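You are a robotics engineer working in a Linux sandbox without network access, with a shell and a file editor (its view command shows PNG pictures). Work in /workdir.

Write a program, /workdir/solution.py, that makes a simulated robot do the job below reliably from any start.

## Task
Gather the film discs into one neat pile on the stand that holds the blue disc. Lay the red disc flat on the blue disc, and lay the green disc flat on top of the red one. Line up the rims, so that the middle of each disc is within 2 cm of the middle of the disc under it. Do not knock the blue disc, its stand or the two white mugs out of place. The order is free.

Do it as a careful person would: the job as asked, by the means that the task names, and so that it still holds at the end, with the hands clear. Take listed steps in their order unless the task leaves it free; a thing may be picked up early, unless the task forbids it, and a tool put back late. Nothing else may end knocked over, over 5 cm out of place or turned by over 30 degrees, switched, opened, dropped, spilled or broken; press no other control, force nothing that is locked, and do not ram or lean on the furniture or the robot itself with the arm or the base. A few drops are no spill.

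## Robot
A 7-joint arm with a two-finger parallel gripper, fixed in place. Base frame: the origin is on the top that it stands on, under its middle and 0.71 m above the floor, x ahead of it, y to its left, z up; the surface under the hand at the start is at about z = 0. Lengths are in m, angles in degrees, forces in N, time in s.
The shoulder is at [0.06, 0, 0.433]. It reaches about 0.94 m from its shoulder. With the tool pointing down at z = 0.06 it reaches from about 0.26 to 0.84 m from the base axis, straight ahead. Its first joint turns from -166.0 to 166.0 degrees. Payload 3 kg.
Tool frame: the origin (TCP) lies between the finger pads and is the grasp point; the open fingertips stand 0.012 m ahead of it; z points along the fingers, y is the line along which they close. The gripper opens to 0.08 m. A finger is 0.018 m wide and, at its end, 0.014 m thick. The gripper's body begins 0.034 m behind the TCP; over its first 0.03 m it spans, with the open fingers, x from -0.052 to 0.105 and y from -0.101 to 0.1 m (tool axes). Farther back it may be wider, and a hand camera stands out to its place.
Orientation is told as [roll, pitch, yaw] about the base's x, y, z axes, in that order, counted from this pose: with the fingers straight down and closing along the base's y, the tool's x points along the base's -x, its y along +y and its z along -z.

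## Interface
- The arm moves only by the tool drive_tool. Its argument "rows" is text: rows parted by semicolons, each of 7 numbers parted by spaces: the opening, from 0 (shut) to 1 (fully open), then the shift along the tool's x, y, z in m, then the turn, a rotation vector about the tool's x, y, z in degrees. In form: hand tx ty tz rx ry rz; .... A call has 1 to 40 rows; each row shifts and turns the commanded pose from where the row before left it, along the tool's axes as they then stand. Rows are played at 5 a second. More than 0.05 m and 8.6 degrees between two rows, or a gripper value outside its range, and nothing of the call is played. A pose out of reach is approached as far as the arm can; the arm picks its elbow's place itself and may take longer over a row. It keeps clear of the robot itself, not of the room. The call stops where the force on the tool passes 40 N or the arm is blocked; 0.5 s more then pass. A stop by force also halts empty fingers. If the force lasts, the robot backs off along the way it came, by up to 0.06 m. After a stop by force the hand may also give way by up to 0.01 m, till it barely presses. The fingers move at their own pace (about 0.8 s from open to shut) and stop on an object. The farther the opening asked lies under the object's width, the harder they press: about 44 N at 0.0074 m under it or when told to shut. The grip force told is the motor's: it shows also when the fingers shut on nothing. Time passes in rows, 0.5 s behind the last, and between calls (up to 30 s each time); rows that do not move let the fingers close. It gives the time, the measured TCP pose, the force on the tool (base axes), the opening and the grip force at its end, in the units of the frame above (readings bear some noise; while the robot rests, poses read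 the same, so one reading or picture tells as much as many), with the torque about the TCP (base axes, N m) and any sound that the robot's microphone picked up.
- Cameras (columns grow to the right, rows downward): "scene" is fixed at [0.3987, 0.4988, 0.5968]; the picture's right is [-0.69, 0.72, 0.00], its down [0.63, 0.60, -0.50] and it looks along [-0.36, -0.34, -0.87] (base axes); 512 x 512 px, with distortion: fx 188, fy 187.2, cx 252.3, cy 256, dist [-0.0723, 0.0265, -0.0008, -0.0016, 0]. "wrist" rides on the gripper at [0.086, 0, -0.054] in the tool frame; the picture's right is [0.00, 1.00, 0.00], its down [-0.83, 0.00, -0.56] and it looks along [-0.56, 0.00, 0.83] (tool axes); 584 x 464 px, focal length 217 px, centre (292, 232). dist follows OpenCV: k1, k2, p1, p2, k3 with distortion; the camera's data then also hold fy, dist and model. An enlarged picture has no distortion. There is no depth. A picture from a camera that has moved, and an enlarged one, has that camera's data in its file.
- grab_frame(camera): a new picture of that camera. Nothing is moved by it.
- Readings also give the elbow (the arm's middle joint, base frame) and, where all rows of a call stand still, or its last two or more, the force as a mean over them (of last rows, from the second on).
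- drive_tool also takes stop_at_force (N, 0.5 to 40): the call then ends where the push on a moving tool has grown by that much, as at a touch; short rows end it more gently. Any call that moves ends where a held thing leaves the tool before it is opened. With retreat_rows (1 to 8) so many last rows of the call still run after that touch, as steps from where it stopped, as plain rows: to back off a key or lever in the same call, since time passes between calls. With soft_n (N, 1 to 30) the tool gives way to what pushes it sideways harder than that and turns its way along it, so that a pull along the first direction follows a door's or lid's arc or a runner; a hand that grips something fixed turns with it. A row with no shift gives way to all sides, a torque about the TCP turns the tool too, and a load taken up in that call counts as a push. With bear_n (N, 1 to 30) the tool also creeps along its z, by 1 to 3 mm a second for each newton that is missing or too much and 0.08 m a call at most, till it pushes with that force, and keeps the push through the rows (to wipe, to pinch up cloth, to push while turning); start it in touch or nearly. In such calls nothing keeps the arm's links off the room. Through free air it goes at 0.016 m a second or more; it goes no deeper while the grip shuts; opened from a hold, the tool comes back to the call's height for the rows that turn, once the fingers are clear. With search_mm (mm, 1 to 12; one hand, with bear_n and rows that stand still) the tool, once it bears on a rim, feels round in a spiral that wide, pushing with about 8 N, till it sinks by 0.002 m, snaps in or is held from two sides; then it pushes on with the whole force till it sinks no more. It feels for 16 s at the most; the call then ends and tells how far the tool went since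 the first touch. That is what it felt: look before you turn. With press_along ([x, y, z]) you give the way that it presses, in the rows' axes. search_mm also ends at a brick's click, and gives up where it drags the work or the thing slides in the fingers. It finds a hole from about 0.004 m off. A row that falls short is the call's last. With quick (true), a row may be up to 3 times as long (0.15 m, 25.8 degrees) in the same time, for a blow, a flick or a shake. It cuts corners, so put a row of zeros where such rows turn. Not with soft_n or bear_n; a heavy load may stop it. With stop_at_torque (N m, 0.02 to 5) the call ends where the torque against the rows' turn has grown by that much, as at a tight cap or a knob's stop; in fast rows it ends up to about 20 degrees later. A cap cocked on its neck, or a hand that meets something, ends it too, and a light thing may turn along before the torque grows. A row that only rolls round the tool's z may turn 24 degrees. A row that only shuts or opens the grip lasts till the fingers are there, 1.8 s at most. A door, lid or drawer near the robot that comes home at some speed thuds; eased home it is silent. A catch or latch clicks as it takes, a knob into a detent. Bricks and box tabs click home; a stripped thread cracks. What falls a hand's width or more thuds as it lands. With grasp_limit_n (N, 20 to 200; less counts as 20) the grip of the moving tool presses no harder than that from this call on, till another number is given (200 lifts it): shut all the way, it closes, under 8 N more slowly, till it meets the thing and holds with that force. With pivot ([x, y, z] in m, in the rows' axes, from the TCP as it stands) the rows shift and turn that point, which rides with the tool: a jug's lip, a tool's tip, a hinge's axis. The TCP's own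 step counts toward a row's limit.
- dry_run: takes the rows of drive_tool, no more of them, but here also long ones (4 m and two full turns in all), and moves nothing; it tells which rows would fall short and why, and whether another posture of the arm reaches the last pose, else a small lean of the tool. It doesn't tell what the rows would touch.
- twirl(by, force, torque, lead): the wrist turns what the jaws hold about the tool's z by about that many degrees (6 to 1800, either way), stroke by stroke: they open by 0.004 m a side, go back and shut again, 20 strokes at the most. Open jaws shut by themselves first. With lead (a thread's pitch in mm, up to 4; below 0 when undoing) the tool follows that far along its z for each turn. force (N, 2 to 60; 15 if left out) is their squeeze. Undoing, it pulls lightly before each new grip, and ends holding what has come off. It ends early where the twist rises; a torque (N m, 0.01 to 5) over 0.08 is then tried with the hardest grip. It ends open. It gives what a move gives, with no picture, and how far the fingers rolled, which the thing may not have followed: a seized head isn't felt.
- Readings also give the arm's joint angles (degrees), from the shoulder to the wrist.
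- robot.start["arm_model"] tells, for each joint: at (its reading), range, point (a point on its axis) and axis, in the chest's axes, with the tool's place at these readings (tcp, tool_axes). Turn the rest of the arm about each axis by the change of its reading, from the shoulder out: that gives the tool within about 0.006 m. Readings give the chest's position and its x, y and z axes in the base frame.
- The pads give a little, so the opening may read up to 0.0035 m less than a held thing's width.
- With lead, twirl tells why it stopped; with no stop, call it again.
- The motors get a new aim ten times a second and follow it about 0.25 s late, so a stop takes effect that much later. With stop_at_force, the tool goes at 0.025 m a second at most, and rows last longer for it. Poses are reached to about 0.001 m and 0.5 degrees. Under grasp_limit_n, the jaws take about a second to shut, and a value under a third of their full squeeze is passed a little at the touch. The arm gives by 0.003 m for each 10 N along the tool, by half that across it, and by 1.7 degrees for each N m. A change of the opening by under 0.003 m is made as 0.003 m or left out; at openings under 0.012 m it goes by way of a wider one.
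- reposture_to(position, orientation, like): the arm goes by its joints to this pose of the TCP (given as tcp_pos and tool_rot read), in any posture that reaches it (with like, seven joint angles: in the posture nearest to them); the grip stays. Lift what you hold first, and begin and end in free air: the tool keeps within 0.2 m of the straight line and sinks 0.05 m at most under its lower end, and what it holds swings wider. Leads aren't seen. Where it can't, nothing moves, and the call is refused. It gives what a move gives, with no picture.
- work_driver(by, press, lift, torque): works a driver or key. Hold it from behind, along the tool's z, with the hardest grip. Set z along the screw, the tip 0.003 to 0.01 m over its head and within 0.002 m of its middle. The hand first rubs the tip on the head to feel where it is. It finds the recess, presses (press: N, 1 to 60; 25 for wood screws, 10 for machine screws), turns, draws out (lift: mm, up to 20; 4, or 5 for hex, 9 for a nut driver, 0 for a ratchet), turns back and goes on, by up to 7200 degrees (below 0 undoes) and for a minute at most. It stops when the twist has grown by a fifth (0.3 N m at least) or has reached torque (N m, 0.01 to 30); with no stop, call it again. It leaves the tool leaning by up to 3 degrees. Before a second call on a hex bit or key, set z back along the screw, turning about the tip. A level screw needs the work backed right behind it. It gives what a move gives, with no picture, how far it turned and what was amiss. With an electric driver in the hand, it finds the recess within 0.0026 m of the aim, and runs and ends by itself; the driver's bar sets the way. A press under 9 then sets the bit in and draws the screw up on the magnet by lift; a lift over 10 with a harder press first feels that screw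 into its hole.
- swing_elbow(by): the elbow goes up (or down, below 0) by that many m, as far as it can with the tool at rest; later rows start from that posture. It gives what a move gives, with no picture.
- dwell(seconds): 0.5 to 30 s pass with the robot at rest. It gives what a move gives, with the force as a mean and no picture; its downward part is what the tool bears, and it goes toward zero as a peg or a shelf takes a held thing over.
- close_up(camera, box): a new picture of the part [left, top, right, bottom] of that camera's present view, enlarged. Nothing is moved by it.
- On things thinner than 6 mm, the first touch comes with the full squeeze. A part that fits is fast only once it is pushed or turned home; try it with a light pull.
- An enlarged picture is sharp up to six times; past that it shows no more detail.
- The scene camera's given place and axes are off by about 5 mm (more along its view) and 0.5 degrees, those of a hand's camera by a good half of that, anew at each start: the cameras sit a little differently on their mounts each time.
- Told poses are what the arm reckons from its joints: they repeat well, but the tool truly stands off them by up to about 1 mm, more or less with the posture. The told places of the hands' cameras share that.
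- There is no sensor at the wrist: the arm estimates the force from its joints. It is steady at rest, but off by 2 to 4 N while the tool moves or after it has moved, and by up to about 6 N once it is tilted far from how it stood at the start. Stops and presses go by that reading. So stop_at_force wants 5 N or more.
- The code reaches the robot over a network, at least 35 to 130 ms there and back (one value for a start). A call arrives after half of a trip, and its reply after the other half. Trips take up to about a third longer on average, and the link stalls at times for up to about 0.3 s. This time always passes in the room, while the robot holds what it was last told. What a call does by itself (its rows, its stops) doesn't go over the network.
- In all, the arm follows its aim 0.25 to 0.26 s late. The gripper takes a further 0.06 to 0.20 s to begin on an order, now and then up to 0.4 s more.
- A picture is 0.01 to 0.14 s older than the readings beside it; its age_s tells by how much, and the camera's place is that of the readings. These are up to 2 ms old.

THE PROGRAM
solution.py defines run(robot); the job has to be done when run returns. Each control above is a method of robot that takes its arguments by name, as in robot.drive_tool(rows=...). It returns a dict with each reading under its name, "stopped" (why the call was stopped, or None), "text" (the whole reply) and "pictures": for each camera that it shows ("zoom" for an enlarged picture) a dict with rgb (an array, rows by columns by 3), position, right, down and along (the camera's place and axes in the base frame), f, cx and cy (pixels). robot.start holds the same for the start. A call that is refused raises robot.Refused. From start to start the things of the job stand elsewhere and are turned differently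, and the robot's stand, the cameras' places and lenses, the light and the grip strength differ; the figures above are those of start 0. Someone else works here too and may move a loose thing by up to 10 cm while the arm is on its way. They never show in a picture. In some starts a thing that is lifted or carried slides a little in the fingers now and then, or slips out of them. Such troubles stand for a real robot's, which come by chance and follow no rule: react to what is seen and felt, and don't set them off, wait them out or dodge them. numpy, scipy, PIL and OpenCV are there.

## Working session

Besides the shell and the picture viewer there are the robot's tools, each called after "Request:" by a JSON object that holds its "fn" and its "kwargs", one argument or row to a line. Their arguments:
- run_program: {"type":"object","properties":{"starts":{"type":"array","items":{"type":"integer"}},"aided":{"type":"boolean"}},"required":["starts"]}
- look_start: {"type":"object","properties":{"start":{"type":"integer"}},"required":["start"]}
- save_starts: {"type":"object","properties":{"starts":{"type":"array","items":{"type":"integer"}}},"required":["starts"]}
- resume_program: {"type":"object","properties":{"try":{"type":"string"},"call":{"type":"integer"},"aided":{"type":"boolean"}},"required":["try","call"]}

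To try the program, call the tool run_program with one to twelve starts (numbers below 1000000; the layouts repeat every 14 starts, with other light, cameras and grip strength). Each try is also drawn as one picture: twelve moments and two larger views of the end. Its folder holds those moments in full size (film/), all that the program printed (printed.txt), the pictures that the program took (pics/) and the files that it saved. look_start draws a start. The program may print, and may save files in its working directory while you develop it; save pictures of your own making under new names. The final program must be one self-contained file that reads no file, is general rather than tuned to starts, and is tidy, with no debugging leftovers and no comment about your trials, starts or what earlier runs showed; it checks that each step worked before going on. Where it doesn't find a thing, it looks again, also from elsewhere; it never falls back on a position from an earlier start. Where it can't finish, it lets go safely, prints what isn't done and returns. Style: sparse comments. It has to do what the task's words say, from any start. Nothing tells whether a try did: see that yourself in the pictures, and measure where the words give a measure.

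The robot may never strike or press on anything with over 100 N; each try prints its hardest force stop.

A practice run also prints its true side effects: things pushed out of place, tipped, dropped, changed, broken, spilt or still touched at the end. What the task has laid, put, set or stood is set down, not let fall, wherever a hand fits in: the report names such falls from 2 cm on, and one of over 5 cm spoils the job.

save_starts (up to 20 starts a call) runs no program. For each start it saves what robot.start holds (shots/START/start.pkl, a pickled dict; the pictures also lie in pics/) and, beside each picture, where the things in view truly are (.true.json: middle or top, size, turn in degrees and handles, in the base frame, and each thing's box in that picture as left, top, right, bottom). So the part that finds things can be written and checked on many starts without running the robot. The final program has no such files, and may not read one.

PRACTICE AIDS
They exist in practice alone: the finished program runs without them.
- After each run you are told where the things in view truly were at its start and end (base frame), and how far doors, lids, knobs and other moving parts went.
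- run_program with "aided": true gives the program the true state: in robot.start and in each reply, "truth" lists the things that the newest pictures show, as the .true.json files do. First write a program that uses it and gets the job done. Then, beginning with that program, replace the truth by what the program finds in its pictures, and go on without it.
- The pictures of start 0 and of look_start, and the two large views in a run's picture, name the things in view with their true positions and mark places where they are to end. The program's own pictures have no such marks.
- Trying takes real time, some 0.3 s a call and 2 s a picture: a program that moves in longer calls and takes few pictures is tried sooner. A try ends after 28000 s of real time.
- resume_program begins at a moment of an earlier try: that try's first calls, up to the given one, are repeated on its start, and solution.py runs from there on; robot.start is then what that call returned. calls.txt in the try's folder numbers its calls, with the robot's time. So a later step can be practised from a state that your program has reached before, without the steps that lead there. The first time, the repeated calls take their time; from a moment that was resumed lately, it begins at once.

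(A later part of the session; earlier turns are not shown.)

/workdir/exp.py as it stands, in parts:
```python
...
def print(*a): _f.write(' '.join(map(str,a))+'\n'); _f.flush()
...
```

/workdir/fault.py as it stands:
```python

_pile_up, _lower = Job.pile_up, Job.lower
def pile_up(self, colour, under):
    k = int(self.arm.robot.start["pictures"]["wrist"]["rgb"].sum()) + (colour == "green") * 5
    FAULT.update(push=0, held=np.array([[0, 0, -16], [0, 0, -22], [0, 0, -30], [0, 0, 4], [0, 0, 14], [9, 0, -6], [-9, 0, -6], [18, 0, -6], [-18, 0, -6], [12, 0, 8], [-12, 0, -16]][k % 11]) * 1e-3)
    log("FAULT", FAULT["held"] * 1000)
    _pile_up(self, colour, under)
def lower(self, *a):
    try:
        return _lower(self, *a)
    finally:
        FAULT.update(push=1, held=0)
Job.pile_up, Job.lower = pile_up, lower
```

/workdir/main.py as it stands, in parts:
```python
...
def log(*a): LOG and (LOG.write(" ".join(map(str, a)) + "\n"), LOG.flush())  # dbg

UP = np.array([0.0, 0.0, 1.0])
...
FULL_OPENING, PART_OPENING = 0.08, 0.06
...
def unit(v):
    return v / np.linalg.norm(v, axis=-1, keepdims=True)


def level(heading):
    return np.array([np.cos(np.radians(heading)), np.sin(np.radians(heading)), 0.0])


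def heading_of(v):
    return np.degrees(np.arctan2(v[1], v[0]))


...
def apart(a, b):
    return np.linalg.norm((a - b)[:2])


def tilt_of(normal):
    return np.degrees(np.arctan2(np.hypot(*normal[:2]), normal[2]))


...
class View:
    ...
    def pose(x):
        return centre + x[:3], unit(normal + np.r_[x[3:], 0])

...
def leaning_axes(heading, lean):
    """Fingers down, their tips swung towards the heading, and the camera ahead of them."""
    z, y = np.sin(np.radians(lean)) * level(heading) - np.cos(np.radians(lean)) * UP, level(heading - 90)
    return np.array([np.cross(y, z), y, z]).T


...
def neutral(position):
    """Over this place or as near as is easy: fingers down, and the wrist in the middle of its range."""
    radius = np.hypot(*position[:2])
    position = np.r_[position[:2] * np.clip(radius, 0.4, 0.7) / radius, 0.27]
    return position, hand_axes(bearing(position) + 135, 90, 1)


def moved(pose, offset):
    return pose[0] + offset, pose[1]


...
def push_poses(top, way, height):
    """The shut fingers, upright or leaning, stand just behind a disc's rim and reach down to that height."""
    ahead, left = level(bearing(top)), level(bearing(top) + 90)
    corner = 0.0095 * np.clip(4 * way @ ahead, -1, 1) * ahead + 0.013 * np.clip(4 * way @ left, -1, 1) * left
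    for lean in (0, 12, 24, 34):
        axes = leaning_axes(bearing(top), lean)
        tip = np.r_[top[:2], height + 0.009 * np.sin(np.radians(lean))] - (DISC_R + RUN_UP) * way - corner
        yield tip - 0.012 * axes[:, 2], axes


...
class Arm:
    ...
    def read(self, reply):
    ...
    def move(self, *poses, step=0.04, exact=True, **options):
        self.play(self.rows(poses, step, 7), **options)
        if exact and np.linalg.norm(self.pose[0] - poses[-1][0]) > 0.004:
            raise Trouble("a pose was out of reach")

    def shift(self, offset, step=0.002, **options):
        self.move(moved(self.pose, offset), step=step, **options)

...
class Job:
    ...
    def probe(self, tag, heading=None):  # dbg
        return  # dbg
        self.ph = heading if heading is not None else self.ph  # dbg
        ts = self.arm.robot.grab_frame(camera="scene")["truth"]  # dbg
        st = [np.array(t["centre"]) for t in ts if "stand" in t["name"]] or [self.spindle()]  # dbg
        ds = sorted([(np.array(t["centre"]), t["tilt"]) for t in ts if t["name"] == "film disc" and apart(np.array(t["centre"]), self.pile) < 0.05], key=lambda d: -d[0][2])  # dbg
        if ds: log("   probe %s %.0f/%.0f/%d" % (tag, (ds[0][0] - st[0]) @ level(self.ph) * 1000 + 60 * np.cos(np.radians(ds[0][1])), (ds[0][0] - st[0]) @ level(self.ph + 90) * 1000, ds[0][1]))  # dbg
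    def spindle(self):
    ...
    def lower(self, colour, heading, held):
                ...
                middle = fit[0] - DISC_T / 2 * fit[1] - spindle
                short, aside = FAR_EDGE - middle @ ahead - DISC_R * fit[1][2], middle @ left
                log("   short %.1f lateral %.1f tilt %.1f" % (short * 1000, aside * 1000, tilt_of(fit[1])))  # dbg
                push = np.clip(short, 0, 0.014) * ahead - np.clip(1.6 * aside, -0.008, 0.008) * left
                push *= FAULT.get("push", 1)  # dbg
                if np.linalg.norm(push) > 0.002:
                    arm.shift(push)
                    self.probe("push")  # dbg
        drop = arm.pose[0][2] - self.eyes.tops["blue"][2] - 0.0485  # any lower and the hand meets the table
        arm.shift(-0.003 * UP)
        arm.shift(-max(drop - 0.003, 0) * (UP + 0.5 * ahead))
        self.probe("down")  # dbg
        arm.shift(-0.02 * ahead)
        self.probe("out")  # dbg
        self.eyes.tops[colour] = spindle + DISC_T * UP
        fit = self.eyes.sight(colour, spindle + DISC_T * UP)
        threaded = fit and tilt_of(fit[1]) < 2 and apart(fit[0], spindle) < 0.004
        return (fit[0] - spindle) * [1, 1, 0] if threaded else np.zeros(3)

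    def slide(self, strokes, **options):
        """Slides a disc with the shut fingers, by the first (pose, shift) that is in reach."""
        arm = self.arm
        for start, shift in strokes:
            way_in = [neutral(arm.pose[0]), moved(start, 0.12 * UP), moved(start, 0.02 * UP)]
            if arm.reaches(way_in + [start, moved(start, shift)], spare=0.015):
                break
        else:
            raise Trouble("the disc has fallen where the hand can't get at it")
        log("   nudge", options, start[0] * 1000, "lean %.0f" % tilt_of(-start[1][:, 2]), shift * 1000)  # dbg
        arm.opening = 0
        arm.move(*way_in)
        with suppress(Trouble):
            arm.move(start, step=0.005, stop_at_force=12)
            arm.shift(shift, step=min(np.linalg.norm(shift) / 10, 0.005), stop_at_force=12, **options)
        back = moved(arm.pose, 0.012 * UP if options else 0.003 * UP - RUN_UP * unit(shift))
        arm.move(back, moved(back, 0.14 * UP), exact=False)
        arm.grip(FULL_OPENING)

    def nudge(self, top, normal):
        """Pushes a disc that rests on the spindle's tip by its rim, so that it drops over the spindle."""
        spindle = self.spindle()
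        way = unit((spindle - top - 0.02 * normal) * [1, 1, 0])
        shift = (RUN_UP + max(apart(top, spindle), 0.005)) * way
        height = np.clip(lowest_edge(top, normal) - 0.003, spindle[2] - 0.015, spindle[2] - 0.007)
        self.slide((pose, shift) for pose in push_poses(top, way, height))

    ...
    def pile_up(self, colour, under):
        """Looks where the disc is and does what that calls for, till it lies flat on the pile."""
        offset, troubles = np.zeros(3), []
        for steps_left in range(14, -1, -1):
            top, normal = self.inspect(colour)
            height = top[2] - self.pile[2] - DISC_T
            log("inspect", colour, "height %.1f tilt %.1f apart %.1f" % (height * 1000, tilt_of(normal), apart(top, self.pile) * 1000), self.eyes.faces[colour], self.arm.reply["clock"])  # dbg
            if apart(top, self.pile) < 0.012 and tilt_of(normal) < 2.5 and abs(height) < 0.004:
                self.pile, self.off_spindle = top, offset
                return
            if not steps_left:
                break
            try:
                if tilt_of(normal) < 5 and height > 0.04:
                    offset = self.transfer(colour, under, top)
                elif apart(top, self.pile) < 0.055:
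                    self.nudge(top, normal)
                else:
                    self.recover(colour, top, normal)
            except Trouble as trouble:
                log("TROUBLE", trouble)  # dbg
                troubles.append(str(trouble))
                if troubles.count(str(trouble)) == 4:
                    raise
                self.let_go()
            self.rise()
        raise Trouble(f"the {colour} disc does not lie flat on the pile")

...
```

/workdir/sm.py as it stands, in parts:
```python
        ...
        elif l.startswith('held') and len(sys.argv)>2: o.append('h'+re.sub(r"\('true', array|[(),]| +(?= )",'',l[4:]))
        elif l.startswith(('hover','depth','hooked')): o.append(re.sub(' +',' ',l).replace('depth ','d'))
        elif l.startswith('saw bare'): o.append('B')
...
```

Request:
{"fn": "resume_program", "kwargs": {
  "try": "045_start101",
  "call": 94,
  "aided": true
}}

```text
start 101: the program ran to its end; ended at 82 s after 19 calls; force stops 0; side effects: none; picture: runs/047_start101/film.png
truly, at the start (base frame, m): film disc middle [0.206, 0.643, 0.096], turned -45.0 degrees; film disc middle [0.438, 0.622, 0.023], turned -45.0 degrees; film disc middle [0.516, 0.332, 0.096], turned -45.0 degrees
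truly, at the end (base frame, m): film disc middle [0.437, 0.622, 0.024], turned -45.0 degrees; film disc middle [0.44, 0.623, 0.023], turned -45.0 degrees; film disc middle [0.438, 0.621, 0.026], turned -4.0 degrees; first disc stand middle [0.438, 0.622, 0.017], turned -45.0 degrees; mug middle [0.218, 0.655, 0.048], turned 45.0 degrees; mug middle [0.529, 0.345, 0.048], turned 45.0 degrees
start tip -52.7 43.2 | 0.0 0.0 z37.0 t11 | -1.4 -0.3 z24.0 t0 | st [438. 622.]
down tip -52.9 39.9 | 0.0 0.0 z35.0 t9 | -1.4 -0.3 z24.0 t0 | st [438. 622.]
back tip -53.7 38.8 | 0.0 0.0 z34.0 t8 | -1.4 -0.3 z24.0 t0 | st [438. 622.]
back tip -55.5 38.7 | -1.4 -0.3 z34.0 t8 | -0.8 0.6 z24.0 t0 | st [438. 622.]
back tip -56.8 37.8 | -1.4 -0.3 z33.0 t7 | -0.8 0.6 z24.0 t0 | st [438. 622.]
diag tip -58.2 35.8 | -1.4 -0.3 z32.0 t6 | -0.8 0.6 z24.0 t0 | st [438. 622.]
diag tip -59.2 34.2 | -1.4 -0.3 z31.0 t5 | -0.8 0.6 z24.0 t0 | st [438. 622.]
diag tip -60.2 31.7 | -1.4 -0.3 z29.0 t4 | -0.8 0.6 z24.0 t0 | st [438. 622.]
out tip -65.5 31.6 | -0.6 -0.8 z26.0 t0 | -0.8 0.6 z24.0 t0 | st [438. 622.]
out tip -70.2 31.9 | -0.6 -0.8 z26.0 t0 | -0.8 0.6 z24.0 t0 | st [438. 622.]
```

```bash
cd /workdir && grep -n "" runs/045_start107/log.txt | sed -n '8,32p' | grep -v joints | sed -E 's/ +/ /g; s/mount.*//' | cut -c1-170; ls runs/045_start107/pics | grep zoom.png | tr '\n' ' '; grep -n "" runs/045_start107/calls.txt | sed -n '36,62p' | cut -d: -f2 | tr '\n' ';'
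```

```text
8: saw red wrist [ 57.5 790.7 96.3] tilt 0.3 (120, 19) 
9: saw red wrist [ 57.9 789.9 97.1] tilt 0.4 (120, 27) 
10: saw red wrist [ 58. 790.3 97. ] tilt 0.2 (115, 38) 
11: saw blue wrist [472.8 587.4 25.4] tilt 0.5 (119, 40) 
12: saw blue wrist [473.1 587.8 23.9] tilt 0.2 (116, 5) 
13: far 297 225 2.06
14: near -1 50 0.81
15: held [ 0.5 -0.1 53.1] known -0.7
16: far 298 225 1.96
17: near -1 49 0.81
18: held [ 0.5 -0. 53. ] known 0.5
19: saw red wrist [468.6 584.7 41.4] tilt 16.7 (118, 21) 
20: short 5.7 lateral -2.2 tilt 16.7
21: saw red wrist [471.3 591.1 41.6] tilt 16.7 (119, 20) 
22: short 2.0 lateral 3.6 tilt 16.7
23: saw red wrist [471.6 591.6 41.6] tilt 16.5 (111, 31) 
25: saw red wrist [471.8 591.6 40.7] tilt 16.1 (120, 0) 
26:inspect red height 14.8 tilt 16.1 apart 4.0 red 49.2
27: nudge {} [527.7 643.3 30.5] lean 12 [-8.8 -9.6 -0. ]
29: saw red wrist [470.9 585.1 26.6] tilt 0.1 (120, 25) 
30:inspect red height 0.7 tilt 0.1 apart 3.5 red 70.8
31: saw green wrist [550.8 297.2 97.9] tilt 0.0 (120, 40) 
32:inspect green height 69.3 tilt 0.0 apart 298.7 green 73.5
002_zoom.png 004_zoom.png 006_zoom.png 009_zoom.png 013_zoom.png 017_zoom.png 021_zoom.png 025_zoom.png 031_zoom.png 035_zoom.png 037_zoom.png 038_zoom.png 041_zoom.png 042_zoom.png 049_zoom.png 053_zoom.png 061_zoom.png 066_zoom.png 080_zoom.png 083_zoom.png 088_zoom.png 091_zoom.png 096_zoom.png 102_zoom.png 105_zoom.png 107_zoom.png 108_zoom.png 112_zoom.png 113_zoom.png 120_zoom.png 124_zoom.png 130_zoom.png 135_zoom.png 36 28.9 s grab_frame;37 29.0 s close_up;38 29.1 s close_up;39 30.0 s drive_tool;40 31.2 s drive_tool;41 32.2 s drive_tool;42 33.5 s drive_tool;43 33.6 s grab_frame;44 33.7 s close_up;45 35.2 s drive_tool;46 36.2 s drive_tool;47 36.3 s grab_frame;48 36.5 s close_up;49 37.9 s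 drive_tool;50 38.9 s drive_tool;51 40.6 s drive_tool;52 43.2 s drive_tool;53 43.3 s grab_frame;54 43.4 s close_up;55 47.0 s drive_tool;56 49.2 s drive_tool;57 49.3 s grab_frame;58 49.4 s close_up;59 49.6 s dry_run;60 49.7 s dry_run;61 56.3 s drive_tool;62 58.0 s drive_tool;
```

```bash
cd /workdir && python - <<'EOF'
from PIL import Image
ims=[Image.open(f'runs/045_start107/pics/{n}.png').convert('RGB') for n in ('049_zoom','053_zoom','061_zoom','066_zoom')]
W=Image.new('RGB',(584*2,464*2))
for i,im in enumerate(ims): W.paste(im.resize((584,464)),(584*(i%2),464*(i//2)))
W.save('tmp.png')
EOF
```

```text
(no output)
```

View /workdir/tmp.png

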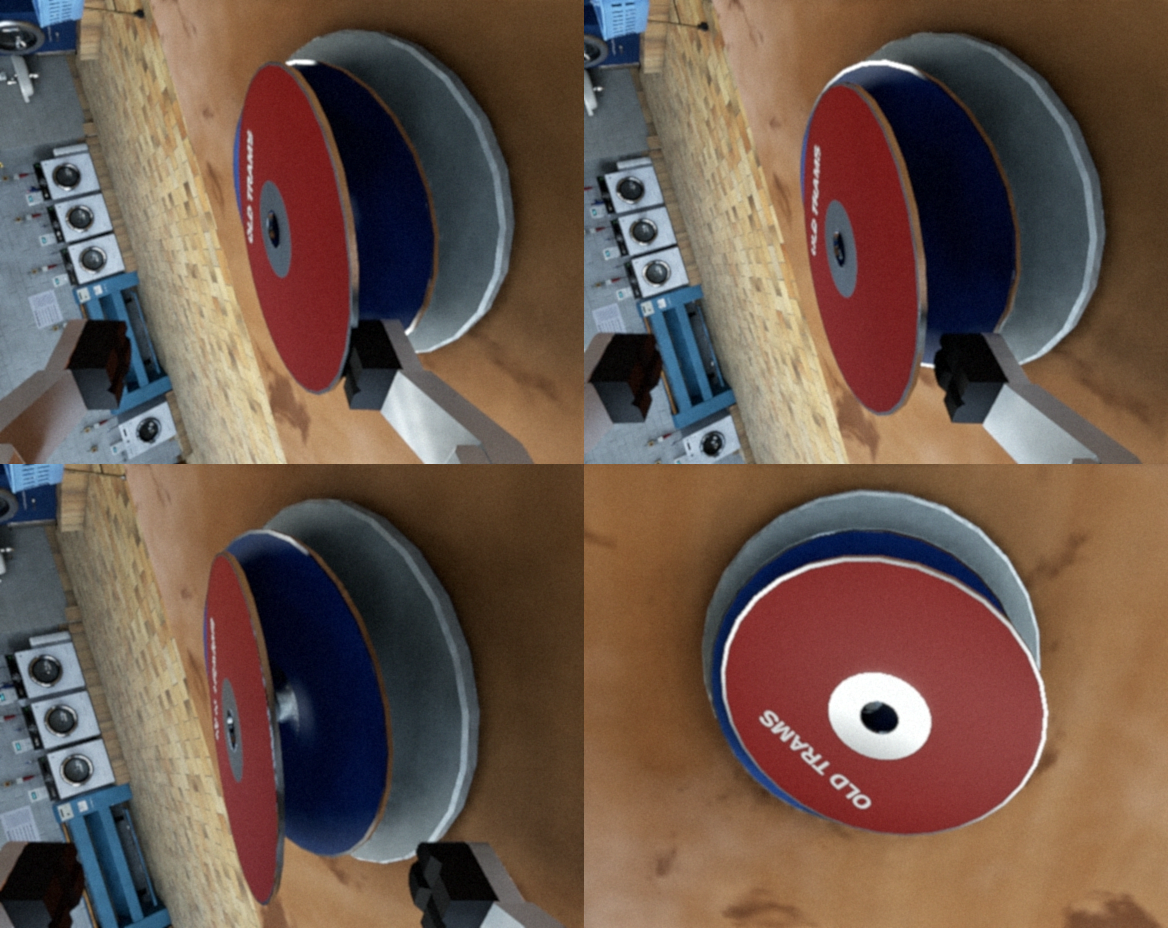

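```bash
cd /workdir && sed -n '100,122p' runs/045_start101/calls.txt | tr '\n' ';'; cat > exp_tail.py <<'EOF'

def run(robot):
    arm = Arm(robot)
    top, normal = np.array([0.4156, 0.6011, 0.0319]), None
    way = unit(np.array([28.8, 26.5, 0])); left = np.cross(UP, way); ref = np.array([0.438, 0.622, 0])
    def probe(tag):
        ts = robot.grab_frame(camera="wrist")["truth"]
        st = [np.array(t["centre"]) for t in ts if "stand" in t["name"]]
        ds = sorted([(np.array(t["centre"]), t["tilt"]) for t in ts if t["name"] == "film disc" and apart(np.array(t["centre"]), ref) < 0.06], key=lambda d: -d[0][2])
        tip = arm.pose[0] + 0.012 * arm.pose[1][:, 2]
        print(tag, "tip %.1f %.1f z%.1f |" % ((tip - ref) @ way * 1000, (tip - ref) @ left * 1000, tip[2] * 1000), *["%.1f %.1f z%.0f t%.0f |" % ((c - ref) @ way * 1000, (c - ref) @ left * 1000, c[2] * 1000, t) for c, t in ds], "st", *["%.1f" % ((s - ref) @ way * 1000) for s in st], "F", arm.reply["force"])
    start = next(push_poses(top, way, 0.0177))
    arm.opening = 0
    arm.move(neutral(arm.pose[0]), moved(start, 0.12 * UP), moved(start, 0.02 * UP))
    arm.move(start, step=0.005); probe("start")
    for d in (0.008, 0.008, 0.008, 0.004, 0.003, 0.003, 0.003, 0.003, 0.003):
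        arm.shift(d * way); probe("push")
    arm.shift(0.003 * UP - 0.008 * way); probe("back")
EOF
cat main.py exp_tail.py > solution.py
```

```text
100 78.1 s grab_frame;101 78.2 s close_up;102 81.9 s drive_tool;103 83.8 s drive_tool;104 83.9 s grab_frame;105 84.0 s close_up;106 84.2 s dry_run;107 90.8 s drive_tool;108 92.3 s drive_tool;109 94.9 s drive_tool;110 96.5 s drive_tool;111 98.1 s drive_tool;112 102.9 s drive_tool;113 104.8 s drive_tool;114 104.9 s grab_frame;115 105.0 s close_up;116 105.3 s dry_run;117 111.9 s drive_tool;118 113.2 s drive_tool;119 116.0 s drive_tool;120 117.6 s drive_tool;121 119.2 s drive_tool;122 124.0 s drive_tool;
```

Request:
{"fn": "resume_program", "kwargs": {
  "try": "045_start101",
  "call": 103,
  "aided": true
}}

```text
start 101: the program ran to its end; ended at 105 s after 23 calls; force stops 0; side effects: disc doesn't lie flat; picture: runs/048_start101/film.png
truly, at the start (base frame, m): film disc middle [0.206, 0.643, 0.096], turned -45.0 degrees; film disc middle [0.438, 0.622, 0.023], turned -45.0 degrees; film disc middle [0.516, 0.332, 0.096], turned -45.0 degrees
truly, at the end (base frame, m): film disc middle [0.44, 0.624, 0.024], turned -46.0 degrees; film disc middle [0.442, 0.625, 0.023], turned -46.0 degrees; film disc middle [0.43, 0.628, 0.033], turned -2.0 degrees; first disc stand middle [0.441, 0.624, 0.017], turned -45.0 degrees; mug middle [0.218, 0.655, 0.048], turned 45.0 degrees; mug middle [0.529, 0.345, 0.048], turned 45.0 degrees
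start tip -112.0 10.0 z18.1 | -30.5 0.9 z30 t9 | -1.4 -0.1 z24 t0 | st 0.0 F [-0.5, 2.6, 0.5]
push tip -104.0 9.4 z18.7 | -30.5 0.9 z30 t9 | -1.4 -0.1 z24 t0 | st 0.0 F [-1.5, 0.9, -0.7]
push tip -95.8 9.4 z18.2 | -26.9 0.3 z31 t9 | -1.4 -0.1 z24 t0 | st 0.0 F [-2.2, 1.9, 0.6]
push tip -88.0 9.3 z18.6 | -19.8 0.6 z32 t9 | -0.7 0.7 z24 t0 | st 0.0 F [-2.2, 0.3, -1.0]
push tip -84.0 9.2 z18.5 | -15.6 0.8 z33 t9 | -0.7 0.7 z24 t0 | st 0.0 F [-0.4, 1.7, -1.4]
push tip -80.8 9.4 z18.6 | -12.8 0.9 z33 t9 | -0.7 0.7 z24 t0 | st 0.0 F [-1.1, -0.1, -0.3]
push tip -77.6 9.4 z18.5 | -9.3 1.7 z34 t9 | -0.7 0.7 z24 t0 | 2.1 -0.6 z23 t0 | st 0.0 F [-2.0, 0.1, 1.0]
push tip -75.1 9.6 z18.4 | -6.5 3.3 z34 t9 | 0.7 0.7 z24 t0 | 3.6 -0.6 z23 t0 | st 1.4 F [-1.4, -0.5, 0.6]
push tip -72.1 9.4 z18.7 | -3.8 6.2 z34 t9 | 2.8 0.1 z24 t0 | 5.0 -0.5 z23 t0 | st 3.6 F [-3.4, 1.2, 1.2]
push tip -69.4 9.5 z18.3 | -1.8 9.8 z34 t9 | 2.8 0.1 z24 t0 | 5.0 -0.5 z23 t0 | st 3.6 F [-0.9, 0.1, 0.9]
back tip -76.3 10.0 z21.5 | -1.8 9.8 z33 t9 | 2.8 0.1 z24 t0 | 5.0 -0.5 z23 t0 | st 3.6 F [-0.9, 1.5, 1.4]
```

```bash
cd /workdir && python - <<'EOF'
s=open('exp_tail.py').read()
s=s[:s.index('    start = next(')]+'''    arm.opening = 0
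    at = -0.0305
    for swing in (0, -20, -45, -70, -90):
        axes = leaning_axes(heading_of(way) + swing, 0)
        def pose(x): return ref + x * way + 0.0009 * left + 0.030 * UP, axes
        if swing == 0: arm.move(neutral(arm.pose[0]), moved(pose(at - 0.085), 0.12 * UP))
        arm.move(moved(pose(at - 0.085), 0.0 * UP), step=0.02)
        at += 0.003
        arm.move(pose(at - 0.068 - 0.003 * abs(np.sin(np.radians(swing)))), step=0.003); probe("swing %d" % swing)
        arm.shift(-0.012 * way, step=0.005)
'''
open('exp_tail.py','w').write(s)
EOF
cat main.py exp_tail.py > solution.py
```

```text
(no output)
```

Request:
{"fn": "resume_program", "kwargs": {
  "try": "045_start101",
  "call": 103,
  "aided": true
}}

```text
start 101: the program ran to its end; ended at 112 s after 21 calls; force stops 0; side effects: disc doesn't lie flat; picture: runs/049_start101/film.png
truly, at the start (base frame, m): film disc middle [0.206, 0.643, 0.096], turned -45.0 degrees; film disc middle [0.438, 0.622, 0.023], turned -45.0 degrees; film disc middle [0.516, 0.332, 0.096], turned -45.0 degrees
truly, at the end (base frame, m): film disc middle [0.44, 0.623, 0.024], turned -45.0 degrees; film disc middle [0.44, 0.623, 0.023], turned -45.0 degrees; film disc middle [0.427, 0.609, 0.032], turned -14.0 degrees; first disc stand middle [0.438, 0.622, 0.017], turned -45.0 degrees; mug middle [0.218, 0.655, 0.048], turned 45.0 degrees; mug middle [0.529, 0.345, 0.048], turned 45.0 degrees
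swing 0 tip -95.5 1.1 z17.9 | -30.5 0.9 z30 t9 | -1.4 -0.1 z24 t0 | st 0.0 F [-2.0, -0.1, -0.1]
swing -20 tip -93.7 1.1 z17.5 | -25.4 -1.1 z32 t11 | -1.4 -0.1 z24 t0 | st 0.0 F [-0.3, 1.3, -1.0]
swing -45 tip -91.4 0.8 z17.8 | -19.7 -2.2 z32 t10 | 1.4 0.1 z24 t0 | st 0.0 F [-1.3, 1.5, -0.2]
swing -70 tip -88.3 0.5 z17.6 | -16.9 -2.1 z32 t10 | 2.1 -0.6 z24 t0 | 2.1 -0.6 z23 t0 | st 0.0 F [-1.5, 2.3, -0.1]
swing -90 tip -86.9 1.2 z17.7 | -16.9 -2.1 z32 t9 | 2.1 -0.6 z24 t0 | 2.1 -0.6 z23 t0 | st 0.0 F [0.0, 1.3, 0.9]
```

```bash
cd /workdir && python - <<'EOF'
s=open('main.py').read()
old=s[s.index('        drop = arm.pose[0][2] - self.eyes.tops["blue"]'):s.index('        self.probe("out")')]
new='''        self.clear_rim(ahead)
'''
s=s.replace(old,new)
s=s.replace('''    def slide(self, strokes''','''    def clear_rim(self, ahead):
        """Takes the lower finger down till the spindle holds the disc, then round the pile's rim and out."""
        position, axes = self.arm.pose
        tip = position + axes @ [0, -np.sign(axes[2, 1]) * FULL_OPENING / 2, 0.012] - self.pile
        lowest = self.eyes.tops["blue"][2] + 0.008 - self.pile[2]  # any lower and the hand meets the table
        log("   tip %.1f %.1f" % (tip @ ahead * 1000, tip[2] * 1000))  # dbg
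        for height, behind in ((0.0135, 0), (0.012, 0.056), (lowest, 0.056 + 0.55 * (0.012 - lowest))):
            shift = min(height - tip[2], 0) * UP - max(tip @ ahead + behind, 0) * ahead
            self.arm.move((position + shift, axes), step=0.002)
            self.probe("down")  # dbg
        self.arm.shift(-0.02 * ahead)

    def slide(self, strokes''')
s=s.replace("corner = 0.0095 * np.clip(4 * way @ ahead, -1, 1) * ahead + 0.013 * np.clip(4 * way @ left, -1, 1) * left","corner = 0.007 * np.clip(4 * way @ ahead, -1, 1) * ahead + 0.0115 * np.clip(4 * way @ left, -1, 1) * left")
s=s.replace("unit((spindle - top - 0.02 * normal) * [1, 1, 0])","unit((spindle - top - 0.04 * normal) * [1, 1, 0])  # the spindle is uphill")
s=s.replace("if apart(top, self.pile) < 0.012 and tilt_of(normal) < 2.5","if apart(top, self.pile) < 0.02 and tilt_of(normal) < 2.5")
# probes: both discs
a=s.index('        return  # dbg\n'); s=s.replace('        return  # dbg\n','        if "truth" not in self.arm.robot.start or tag not in ("down", "out", "held"): return  # dbg\n')
s=s.replace('''grab_frame(camera="scene")["truth"]  # dbg''','''grab_frame(camera="wrist")["truth"]  # dbg''')
s=s.replace('''        if ds: log("   probe %s %.0f/%.0f/%d" % (tag, (ds[0][0] - st[0]) @ level(self.ph) * 1000 + 60 * np.cos(np.radians(ds[0][1])), (ds[0][0] - st[0]) @ level(self.ph + 90) * 1000, ds[0][1]))  # dbg''',
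'''        if ds and tag != "held": log("   probe %s %.0f/%.0f/%d|%s" % (tag[0], (ds[0][0] - st[0]) @ level(self.ph) * 1000, (ds[0][0] - st[0]) @ level(self.ph + 90) * 1000, ds[0][1], "%d" % ds[1][1] if len(ds) > 1 else "-"))  # dbg''')
open('main.py','w').write(s)
t=open('sm.py').read()
t=t.replace("l.startswith(('hover','depth','hooked'))","l.startswith(('hover','depth','hooked','tip'))")
open('sm.py','w').write(t)
EOF
sed -n '/    def lower/,/    def slide/p' main.py | grep -v '# dbg$'; cp main.py solution.py
```

```text
    def lower(self, colour, heading, held):
        """Lets the near edge down on the lower finger and draws the finger out. Gives the disc's offset."""
        arm, spindle, ahead, left = self.arm, self.spindle(), level(heading), level(heading + 90)
        arm.grip(0.016)
        arm.shift(-max(0.057 - held[2], 0) * arm.pose[1][:, 2])
        for width, tilt, edge in ((0.06, np.radians(16), LANDING), (0.08, np.radians(11), FAR_EDGE)):
            arm.grip(width)
            guess = spindle + (edge - DISC_R * np.cos(tilt)) * ahead + (DISC_R * np.sin(tilt) + DISC_T) * UP
            fit = self.eyes.sight(colour, guess, np.sin(tilt) * ahead + np.cos(tilt) * UP)
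            if fit and fit[1] @ ahead > 0.1:
                middle = fit[0] - DISC_T / 2 * fit[1] - spindle
                short, aside = FAR_EDGE - middle @ ahead - DISC_R * fit[1][2], middle @ left
                push = np.clip(short, 0, 0.014) * ahead - np.clip(1.6 * aside, -0.008, 0.008) * left
                if np.linalg.norm(push) > 0.002:
                    arm.shift(push)
        self.clear_rim(ahead)
        self.eyes.tops[colour] = spindle + DISC_T * UP
        fit = self.eyes.sight(colour, spindle + DISC_T * UP)
        threaded = fit and tilt_of(fit[1]) < 2 and apart(fit[0], spindle) < 0.004
        return (fit[0] - spindle) * [1, 1, 0] if threaded else np.zeros(3)

    def clear_rim(self, ahead):
        """Takes the lower finger down till the spindle holds the disc, then round the pile's rim and out."""
        position, axes = self.arm.pose
        tip = position + axes @ [0, -np.sign(axes[2, 1]) * FULL_OPENING / 2, 0.012] - self.pile
        lowest = self.eyes.tops["blue"][2] + 0.008 - self.pile[2]  # any lower and the hand meets the table
        for height, behind in ((0.0135, 0), (0.012, 0.056), (lowest, 0.056 + 0.55 * (0.012 - lowest))):
            shift = min(height - tip[2], 0) * UP - max(tip @ ahead + behind, 0) * ahead
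            self.arm.move((position + shift, axes), step=0.002)
        self.arm.shift(-0.02 * ahead)

    def slide(self, strokes, **options):
```

Request:
{"fn": "run_program", "kwargs": {
  "starts": [101,107,3,5,7,20,22,25,26,30],
  "aided": true
}}

```text
start 101: the program ran to its end; ended at 82 s after 117 calls; force stops 0; side effects: none; picture: runs/050_start101/film.png
truly, at the start (base frame, m): film disc middle [0.206, 0.643, 0.096], turned -45.0 degrees; film disc middle [0.438, 0.622, 0.023], turned -45.0 degrees; film disc middle [0.516, 0.332, 0.096], turned -45.0 degrees
truly, at the end (base frame, m): film disc middle [0.44, 0.623, 0.024], turned -45.0 degrees; film disc middle [0.44, 0.623, 0.023], turned -45.0 degrees; film disc middle [0.439, 0.622, 0.026], turned -4.0 degrees; first disc stand middle [0.438, 0.622, 0.017], turned -45.0 degrees; mug middle [0.218, 0.655, 0.048], turned 45.0 degrees; mug middle [0.529, 0.345, 0.048], turned 45.0 degrees
The red and the green disc lie flat on the blue one.

start 107: the program ran to its end; ended at 115 s after 129 calls; force stops 0; side effects: none; picture: runs/050_start107/film.png
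truly, at the start (base frame, m): film disc middle [0.058, 0.79, 0.096], turned -45.0 degrees; film disc middle [0.474, 0.587, 0.023], turned -45.0 degrees; film disc middle [0.551, 0.297, 0.096], turned -45.0 degrees; mug middle [0.071, 0.803, 0.048], turned 45.0 degrees
truly, at the end (base frame, m): film disc middle [0.467, 0.584, 0.024], turned -82.0 degrees; film disc middle [0.466, 0.584, 0.023], turned -45.0 degrees; film disc middle [0.468, 0.584, 0.026], turned -20.0 degrees; first disc stand middle [0.468, 0.584, 0.017], turned -45.0 degrees; mug middle [0.564, 0.31, 0.048], turned 45.0 degrees
The red and the green disc lie flat on the blue one.

start 3: the program ran to its end; ended at 89 s after 118 calls; force stops 0; side effects: none; picture: runs/050_start3/film.png
truly, at the start (base frame, m): film disc middle [0.206, 0.643, 0.096], turned -45.0 degrees; film disc middle [0.438, 0.622, 0.023], turned -45.0 degrees; film disc middle [0.516, 0.332, 0.096], turned -45.0 degrees; mug middle [0.529, 0.345, 0.048], turned 45.0 degrees; first disc stand middle [0.438, 0.622, 0.017], turned -45.0 degrees; mug middle [0.218, 0.655, 0.048], turned 45.0 degrees
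truly, at the end (base frame, m): film disc middle [0.439, 0.623, 0.024], turned -47.0 degrees; film disc middle [0.439, 0.622, 0.023], turned -45.0 degrees; film disc middle [0.438, 0.622, 0.026], turned -3.0 degrees; first disc stand middle [0.438, 0.622, 0.017], turned -45.0 degrees; mug middle [0.218, 0.655, 0.048], turned 45.0 degrees; mug middle [0.529, 0.345, 0.048], turned 45.0 degrees
The red and the green disc lie flat on the blue one.

start 5: the program ran to its end; ended at 93 s after 124 calls; force stops 0; side effects: none; picture: runs/050_start5/film.png
truly, at the start (base frame, m): film disc middle [0.061, 0.485, 0.096], turned -45.0 degrees; film disc middle [0.474, 0.516, 0.023], turned -45.0 degrees; film disc middle [0.551, 0.226, 0.096], turned -45.0 degrees; mug middle [0.073, 0.498, 0.048], turned 45.0 degrees
truly, at the end (base frame, m): film disc middle [0.473, 0.517, 0.024], turned -55.0 degrees; film disc middle [0.474, 0.516, 0.023], turned -45.0 degrees; film disc middle [0.475, 0.517, 0.026], turned -7.0 degrees; first disc stand middle [0.474, 0.516, 0.017], turned -45.0 degrees; mug middle [0.564, 0.239, 0.048], turned 45.0 degrees; mug middle [0.073, 0.498, 0.048], turned 45.0 degrees
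The red and the green disc lie flat on the blue one.

start 7: the program ran to its end; ended at 84 s after 117 calls; force stops 0; side effects: none; picture: runs/050_start7/film.png
truly, at the start (base frame, m): film disc middle [0.224, 0.79, 0.096], turned -45.0 degrees; film disc middle [0.473, 0.658, 0.023], turned -45.0 degrees; film disc middle [0.551, 0.368, 0.096], turned -45.0 degrees
truly, at the end (base frame, m): film disc middle [0.474, 0.658, 0.024], turned -67.0 degrees; film disc middle [0.474, 0.658, 0.023], turned -45.0 degrees; film disc middle [0.476, 0.658, 0.026], turned -25.0 degrees; first disc stand middle [0.473, 0.658, 0.017], turned -45.0 degrees; mug middle [0.564, 0.381, 0.048], turned 45.0 degrees; mug middle [0.236, 0.803, 0.048], turned 45.0 degrees
The red and the green disc lie flat on the blue one.

start 20: the program ran to its end; ended at 83 s after 117 calls; force stops 0; side effects: none; picture: runs/050_start20/film.png
truly, at the start (base frame, m): film disc middle [0.269, 0.579, 0.096], turned -45.0 degrees; film disc middle [0.509, 0.552, 0.023], turned -45.0 degrees; film disc middle [0.587, 0.262, 0.096], turned -45.0 degrees; mug middle [0.282, 0.592, 0.048], turned 45.0 degrees
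truly, at the end (base frame, m): film disc middle [0.511, 0.552, 0.024], turned -42.0 degrees; film disc middle [0.51, 0.552, 0.023], turned -45.0 degrees; film disc middle [0.51, 0.551, 0.026], turned 2.0 degrees; first disc stand middle [0.509, 0.552, 0.017], turned -45.0 degrees; mug middle [0.282, 0.592, 0.048], turned 45.0 degrees; mug middle [0.6, 0.274, 0.048], turned 45.0 degrees
The red and the green disc lie flat on the blue one.

start 22: the program ran to its end; ended at 84 s after 118 calls; force stops 0; side effects: none; picture: runs/050_start22/film.png
truly, at the start (base frame, m): film disc middle [0.246, 0.603, 0.096], turned -45.0 degrees; film disc middle [0.474, 0.587, 0.023], turned -45.0 degrees; film disc middle [0.551, 0.297, 0.096], turned -45.0 degrees; mug middle [0.564, 0.31, 0.048], turned 45.0 degrees; first disc stand middle [0.474, 0.587, 0.017], turned -45.0 degrees; mug middle [0.258, 0.615, 0.048], turned 45.0 degrees
truly, at the end (base frame, m): film disc middle [0.475, 0.588, 0.024], turned -43.0 degrees; film disc middle [0.475, 0.588, 0.023], turned -45.0 degrees; film disc middle [0.474, 0.588, 0.026], turned 0.0 degrees; first disc stand middle [0.474, 0.587, 0.017], turned -45.0 degrees; mug middle [0.258, 0.615, 0.048], turned 45.0 degrees; mug middle [0.564, 0.31, 0.048], turned 45.0 degrees
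The red and the green disc lie flat on the blue one.

start 25: the program ran to its end; ended at 80 s after 118 calls; force stops 0; side effects: none; picture: runs/050_start25/film.png
truly, at the start (base frame, m): film disc middle [0.155, 0.65, 0.096], turned -45.0 degrees; film disc middle [0.474, 0.587, 0.023], turned -45.0 degrees; film disc middle [0.552, 0.297, 0.096], turned -45.0 degrees; mug middle [0.168, 0.662, 0.048], turned 45.0 degrees; mug middle [0.564, 0.31, 0.048], turned 45.0 degrees; first disc stand middle [0.474, 0.587, 0.017], turned -45.0 degrees
truly, at the end (base frame, m): film disc middle [0.474, 0.588, 0.024], turned -64.0 degrees; film disc middle [0.474, 0.587, 0.023], turned -45.0 degrees; film disc middle [0.475, 0.587, 0.026], turned -11.0 degrees; first disc stand middle [0.474, 0.587, 0.017], turned -45.0 degrees; mug middle [0.564, 0.31, 0.048], turned 45.0 degrees; mug middle [0.168, 0.663, 0.048], turned 45.0 degrees
The red and the green disc lie flat on the blue one.

start 26: the program ran to its end; ended at 82 s after 118 calls; force stops 0; side effects: none; picture: runs/050_start26/film.png
truly, at the start (base frame, m): film disc middle [0.123, 0.726, 0.096], turned -45.0 degrees; film disc middle [0.509, 0.552, 0.023], turned -45.0 degrees; film disc middle [0.587, 0.262, 0.096], turned -45.0 degrees; mug middle [0.599, 0.275, 0.048], turned 45.0 degrees; first disc stand middle [0.509, 0.552, 0.017], turned -45.0 degrees
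truly, at the end (base frame, m): film disc middle [0.51, 0.553, 0.024], turned -81.0 degrees; film disc middle [0.509, 0.552, 0.023], turned -45.0 degrees; film disc middle [0.511, 0.552, 0.026], turned -17.0 degrees; first disc stand middle [0.509, 0.552, 0.017], turned -45.0 degrees; mug middle [0.599, 0.275, 0.048], turned 45.0 degrees
The red and the green disc lie flat on the blue one.

start 30: the program ran to its end; ended at 86 s after 117 calls; force stops 0; side effects: none; picture: runs/050_start30/film.png
truly, at the start (base frame, m): film disc middle [0.06, 0.626, 0.096], turned -45.0 degrees; film disc middle [0.438, 0.622, 0.023], turned -45.0 degrees; film disc middle [0.516, 0.333, 0.096], turned -45.0 degrees; mug middle [0.073, 0.638, 0.048], turned 45.0 degrees
truly, at the end (base frame, m): film disc middle [0.438, 0.623, 0.024], turned -66.0 degrees; film disc middle [0.438, 0.622, 0.023], turned -45.0 degrees; film disc middle [0.439, 0.623, 0.026], turned -12.0 degrees; first disc stand middle [0.438, 0.622, 0.017], turned -45.0 degrees; mug middle [0.529, 0.345, 0.048], turned 45.0 degrees; mug middle [0.073, 0.638, 0.048], turned 45.0 degrees
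The red and the green disc lie flat on the blue one.
```

```bash
cd /workdir && python sm.py 050 | sed -E 's/ +/ /g; s/opt [^[]*\[[^]]*\]//' | cut -c1-420 | head -c 9000
```

```text
050_start3 
  s5.7/-1.8/16.7 s-0.6/-0.4/11.9 tip -52.8 19.2 d:1/-1/9|0 d:1/-1/7|0 d:1/-1/5|0 o:1/0/0|0 => 0.2 0.1 1.0 
  s5.3/-1.4/16.7 s0.2/-0.6/12.1 tip -53.4 18.9 d:0/0/9|0 d:0/0/8|0 d:-1/-1/4|0 o:0/0/0|0 => 0.6 0.0 1.4
050_start5 
  s6.0/-1.1/16.2 s0.2/-0.0/11.8 tip -52.9 18.5 d:-1/0/9|0 d:-1/1/8|0 d:-1/1/5|0 o:-1/1/0|0 => 0.2 0.1 0.2 
  s5.4/-0.7/16.2 s-1.2/0.2/10.7 tip -52.6 18.0 d:0/1/8|0 d:1/2/7|0 d:1/1/0|0 o:1/1/0|0 => 0.6 0.1 1.9
050_start7 
  s4.6/-1.2/16.4 s-0.0/-0.8/11.0 tip -53.9 19.2 d:1/-1/8|0 d:1/-0/7|0 d:1/-1/5|0 o:1/-0/0|0 => 1.6 0.0 1.0 
  s5.8/-1.2/16.6 s-0.9/-0.5/11.4 tip -52.8 17.9 d:2/-0/9|0 d:1/-0/7|0 d:3/-1/0|0 o:3/-1/0|0 => 0.3 0.1 1.5
050_start20 
  s6.9/0.7/16.3 s-0.0/0.2/11.4 tip -52.4 19.5 d:1/-0/8|0 d:1/0/7|0 d:2/-1/0|0 o:2/-1/0|0 => 0.1 0.1 2.0 
  s4.0/-0.0/16.8 s0.2/-0.5/11.5 tip -54.1 18.1 d:0/0/9|0 d:0/0/7|0 d:0/0/4|0 o:0/-1/0|0 => 0.2 0.1 2.0
050_start22 
  s6.8/0.1/16.5 s-0.3/-0.1/11.7 tip -52.3 18.7 d:0/1/9|0 d:1/-0/7|0 d:1/0/4|0 o:1/0/0|0 => 0.5 0.0 1.5 
  s5.5/0.4/16.7 s0.0/0.2/12.2 tip -53.5 18.5 d:-0/1/9|0 d:-0/1/8|0 d:-0/1/4|0 o:0/1/0|0 => 1.2 0.1 1.4
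050_start25 
  s4.3/-0.3/16.4 s-0.1/-0.4/11.0 tip -53.7 19.1 d:0/0/8|0 d:0/0/7|0 d:0/0/4|0 o:0/1/0|0 => 0.3 0.1 0.4 
  s4.6/-0.5/16.4 s0.1/0.2/11.2 tip -54.5 18.8 d:-1/1/9|0 d:-1/1/7|0 d:0/1/4|0 o:1/-0/0|0 => 0.6 0.1 1.3
050_start26 
  s7.8/1.2/16.8 s-0.2/-0.3/11.7 tip -50.3 19.1 d:0/0/9|0 d:0/0/7|0 d:1/2/0|0 o:1/2/0|0 => 0.8 0.0 1.0 
  s6.5/1.3/16.8 s-0.8/0.3/11.2 tip -51.5 18.7 d:1/1/9|0 d:1/1/6|0 d:2/-0/0|0 o:2/-0/0|0 => 1.0 0.1 2.4
050_start30 
  s6.9/-0.2/15.7 s-0.2/0.3/10.5 tip -51.8 17.5 d:-1/1/8|0 d:-1/1/6|0 d:0/1/0|0 o:0/1/0|0 => 0.5 0.1 0.6 
  s6.4/0.3/16.0 s-0.1/0.1/11.0 tip -52.6 18.1 d:0/1/8|0 d:0/1/7|0 d:1/1/0|0 o:1/1/0|0 => 0.5 0.0 1.6
050_start101 
  s5.9/-1.7/16.2 s-0.3/-1.0/11.1 tip -52.0 18.2 d:1/-1/9|0 d:1/-1/7|0 d:1/-1/4|0 o:2/-0/0|0 => 0.1 0.0 1.7 
  s4.3/-1.1/16.2 s0.1/-0.3/11.6 tip -54.2 18.4 d:1/-1/9|0 d:0/0/8|0 d:0/0/4|0 o:1/-1/0|0 => 0.7 0.0 1.4
050_start107 
  s6.3/1.1/16.5 s1.3/3.0/16.4 tip -50.1 18.7 d:-1/3/16|0 d:-1/3/16|0 d:-1/3/16|0 o:-1/3/16|0 -rw => 14.7 15.8 3.3 nudge {} [546.5 615.6 30.5] lean 12 [-11.9 -5.3 -0. ] => 0.6 0.1 8.0 
  s6.5/0.7/16.6 s-0.6/0.0/11.3 tip -52.0 19.3 d:-1/0/8|0 d:-1/0/7|0 d:0/0/0|0 o:0/0/0|0 => 1.2 0.0 1.4
```

```bash
cd /workdir && cp main.py main_v6.py && cat main.py fault.py > solution.py
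```

```text
(no output)
```

Request:
{"fn": "run_program", "kwargs": {
  "starts": [0,1,3,4,6,8,12,13],
  "aided": true
}}

```text
start 0: the program ran to its end; ended at 151 s after 145 calls; force stops 0; side effects: none; picture: runs/051_start0/film.png
truly, at the start (base frame, m): film disc middle [0.039, 0.535, 0.096], turned -45.0 degrees; film disc middle [0.438, 0.552, 0.023], turned -45.0 degrees; film disc middle [0.516, 0.262, 0.096], turned -45.0 degrees; mug middle [0.052, 0.547, 0.048], turned 45.0 degrees
truly, at the end (base frame, m): film disc middle [0.439, 0.553, 0.024], turned -82.0 degrees; film disc middle [0.438, 0.553, 0.023], turned -46.0 degrees; film disc middle [0.439, 0.553, 0.026], turned -4.0 degrees; first disc stand middle [0.437, 0.552, 0.017], turned -45.0 degrees; mug middle [0.529, 0.274, 0.048], turned 45.0 degrees
The red and the green disc lie flat on the blue one.

start 1: the program ran to its end; ended at 188 s after 191 calls; force stops 0; side effects: none; picture: runs/051_start1/film.png
truly, at the start (base frame, m): film disc middle [0.038, 0.74, 0.096], turned -45.0 degrees; film disc middle [0.438, 0.552, 0.023], turned -45.0 degrees; film disc middle [0.516, 0.262, 0.096], turned -45.0 degrees; first disc stand middle [0.438, 0.552, 0.017], turned -45.0 degrees; mug middle [0.529, 0.274, 0.048], turned 45.0 degrees; mug middle [0.051, 0.752, 0.048], turned 45.0 degrees
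truly, at the end (base frame, m): film disc middle [0.441, 0.551, 0.024], turned -72.0 degrees; film disc middle [0.44, 0.552, 0.023], turned -45.0 degrees; film disc middle [0.44, 0.55, 0.026], turned -18.0 degrees; first disc stand middle [0.439, 0.551, 0.017], turned -45.0 degrees; mug middle [0.529, 0.274, 0.048], turned 45.0 degrees
The red and the green disc lie flat on the blue one.

start 3: the program ran to its end; ended at 158 s after 148 calls; force stops 0; side effects: none; picture: runs/051_start3/film.png
truly, at the start (base frame, m): film disc middle [0.206, 0.643, 0.096], turned -45.0 degrees; film disc middle [0.438, 0.622, 0.023], turned -45.0 degrees; film disc middle [0.516, 0.332, 0.096], turned -45.0 degrees; mug middle [0.529, 0.345, 0.048], turned 45.0 degrees; first disc stand middle [0.438, 0.622, 0.017], turned -45.0 degrees; mug middle [0.218, 0.655, 0.048], turned 45.0 degrees
truly, at the end (base frame, m): film disc middle [0.44, 0.624, 0.024], turned -58.0 degrees; film disc middle [0.441, 0.622, 0.023], turned -43.0 degrees; film disc middle [0.442, 0.622, 0.026], turned -2.0 degrees; first disc stand middle [0.441, 0.623, 0.017], turned -45.0 degrees; mug middle [0.218, 0.655, 0.048], turned 45.0 degrees; mug middle [0.529, 0.345, 0.048], turned 45.0 degrees
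The red and the green disc lie flat on the blue one.

start 4: the program ran to its end; ended at 129 s after 137 calls; force stops 0; side effects: none; picture: runs/051_start4/film.png
truly, at the start (base frame, m): film disc middle [0.175, 0.6, 0.096], turned -45.0 degrees; film disc middle [0.544, 0.587, 0.023], turned -45.0 degrees; film disc middle [0.622, 0.297, 0.096], turned -45.0 degrees; mug middle [0.635, 0.31, 0.048], turned 45.0 degrees
truly, at the end (base frame, m): film disc middle [0.544, 0.589, 0.024], turned -53.0 degrees; film disc middle [0.545, 0.588, 0.023], turned -45.0 degrees; film disc middle [0.544, 0.588, 0.026], turned -2.0 degrees; first disc stand middle [0.544, 0.587, 0.017], turned -45.0 degrees; mug middle [0.635, 0.31, 0.048], turned 45.0 degrees; mug middle [0.188, 0.612, 0.048], turned 45.0 degrees
The red and the green disc lie flat on the blue one.

start 6: the program ran to its end; ended at 151 s after 147 calls; force stops 0; side effects: none; picture: runs/051_start6/film.png
truly, at the start (base frame, m): film disc middle [0.269, 0.579, 0.096], turned -45.0 degrees; film disc middle [0.509, 0.552, 0.023], turned -45.0 degrees; film disc middle [0.587, 0.262, 0.096], turned -45.0 degrees; mug middle [0.282, 0.592, 0.048], turned 45.0 degrees
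truly, at the end (base frame, m): film disc middle [0.501, 0.549, 0.024], turned -42.0 degrees; film disc middle [0.502, 0.55, 0.026], turned -1.0 degrees; first disc stand middle [0.502, 0.55, 0.017], turned -45.0 degrees; mug middle [0.282, 0.592, 0.048], turned 45.0 degrees; mug middle [0.599, 0.275, 0.048], turned 45.0 degrees
The red and the green disc lie flat on the blue one.

start 8: the program ran to its end; ended at 165 s after 160 calls; force stops 0; side effects: none; picture: runs/051_start8/film.png
truly, at the start (base frame, m): film disc middle [0.246, 0.603, 0.096], turned -45.0 degrees; film disc middle [0.474, 0.587, 0.023], turned -45.0 degrees; film disc middle [0.551, 0.297, 0.096], turned -45.0 degrees; mug middle [0.564, 0.31, 0.048], turned 45.0 degrees
truly, at the end (base frame, m): film disc middle [0.462, 0.578, 0.024], turned -45.0 degrees; film disc middle [0.462, 0.579, 0.023], turned -45.0 degrees; film disc middle [0.464, 0.579, 0.026], turned 0.0 degrees; first disc stand middle [0.463, 0.58, 0.017], turned -45.0 degrees; mug middle [0.258, 0.615, 0.048], turned 45.0 degrees; mug middle [0.564, 0.31, 0.048], turned 45.0 degrees
The red and the green disc lie flat on the blue one.

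start 12: the program ran to its end; ended at 144 s after 148 calls; force stops 0; side effects: none; picture: runs/051_start12/film.png
truly, at the start (base frame, m): film disc middle [0.123, 0.726, 0.096], turned -45.0 degrees; film disc middle [0.509, 0.552, 0.023], turned -45.0 degrees; film disc middle [0.587, 0.262, 0.096], turned -45.0 degrees; mug middle [0.135, 0.738, 0.048], turned 45.0 degrees
truly, at the end (base frame, m): film disc middle [0.498, 0.551, 0.024], turned -93.0 degrees; film disc middle [0.498, 0.551, 0.023], turned -47.0 degrees; film disc middle [0.498, 0.551, 0.026], turned -21.0 degrees; first disc stand middle [0.5, 0.551, 0.017], turned -44.0 degrees; mug middle [0.599, 0.275, 0.048], turned 45.0 degrees
The red and the green disc lie flat on the blue one.

start 13: the program ran to its end; ended at 133 s after 139 calls; force stops 0; side effects: none; picture: runs/051_start13/film.png
truly, at the start (base frame, m): film disc middle [0.092, 0.587, 0.096], turned -45.0 degrees; film disc middle [0.438, 0.552, 0.023], turned -45.0 degrees; film disc middle [0.516, 0.262, 0.096], turned -45.0 degrees; mug middle [0.104, 0.6, 0.048], turned 45.0 degrees
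truly, at the end (base frame, m): film disc middle [0.434, 0.548, 0.024], turned -74.0 degrees; film disc middle [0.435, 0.548, 0.023], turned -46.0 degrees; film disc middle [0.434, 0.549, 0.026], turned -10.0 degrees; first disc stand middle [0.436, 0.549, 0.017], turned -45.0 degrees; mug middle [0.529, 0.274, 0.048], turned 45.0 degrees; mug middle [0.104, 0.6, 0.048], turned 45.0 degrees
The red and the green disc lie flat on the blue one.
```

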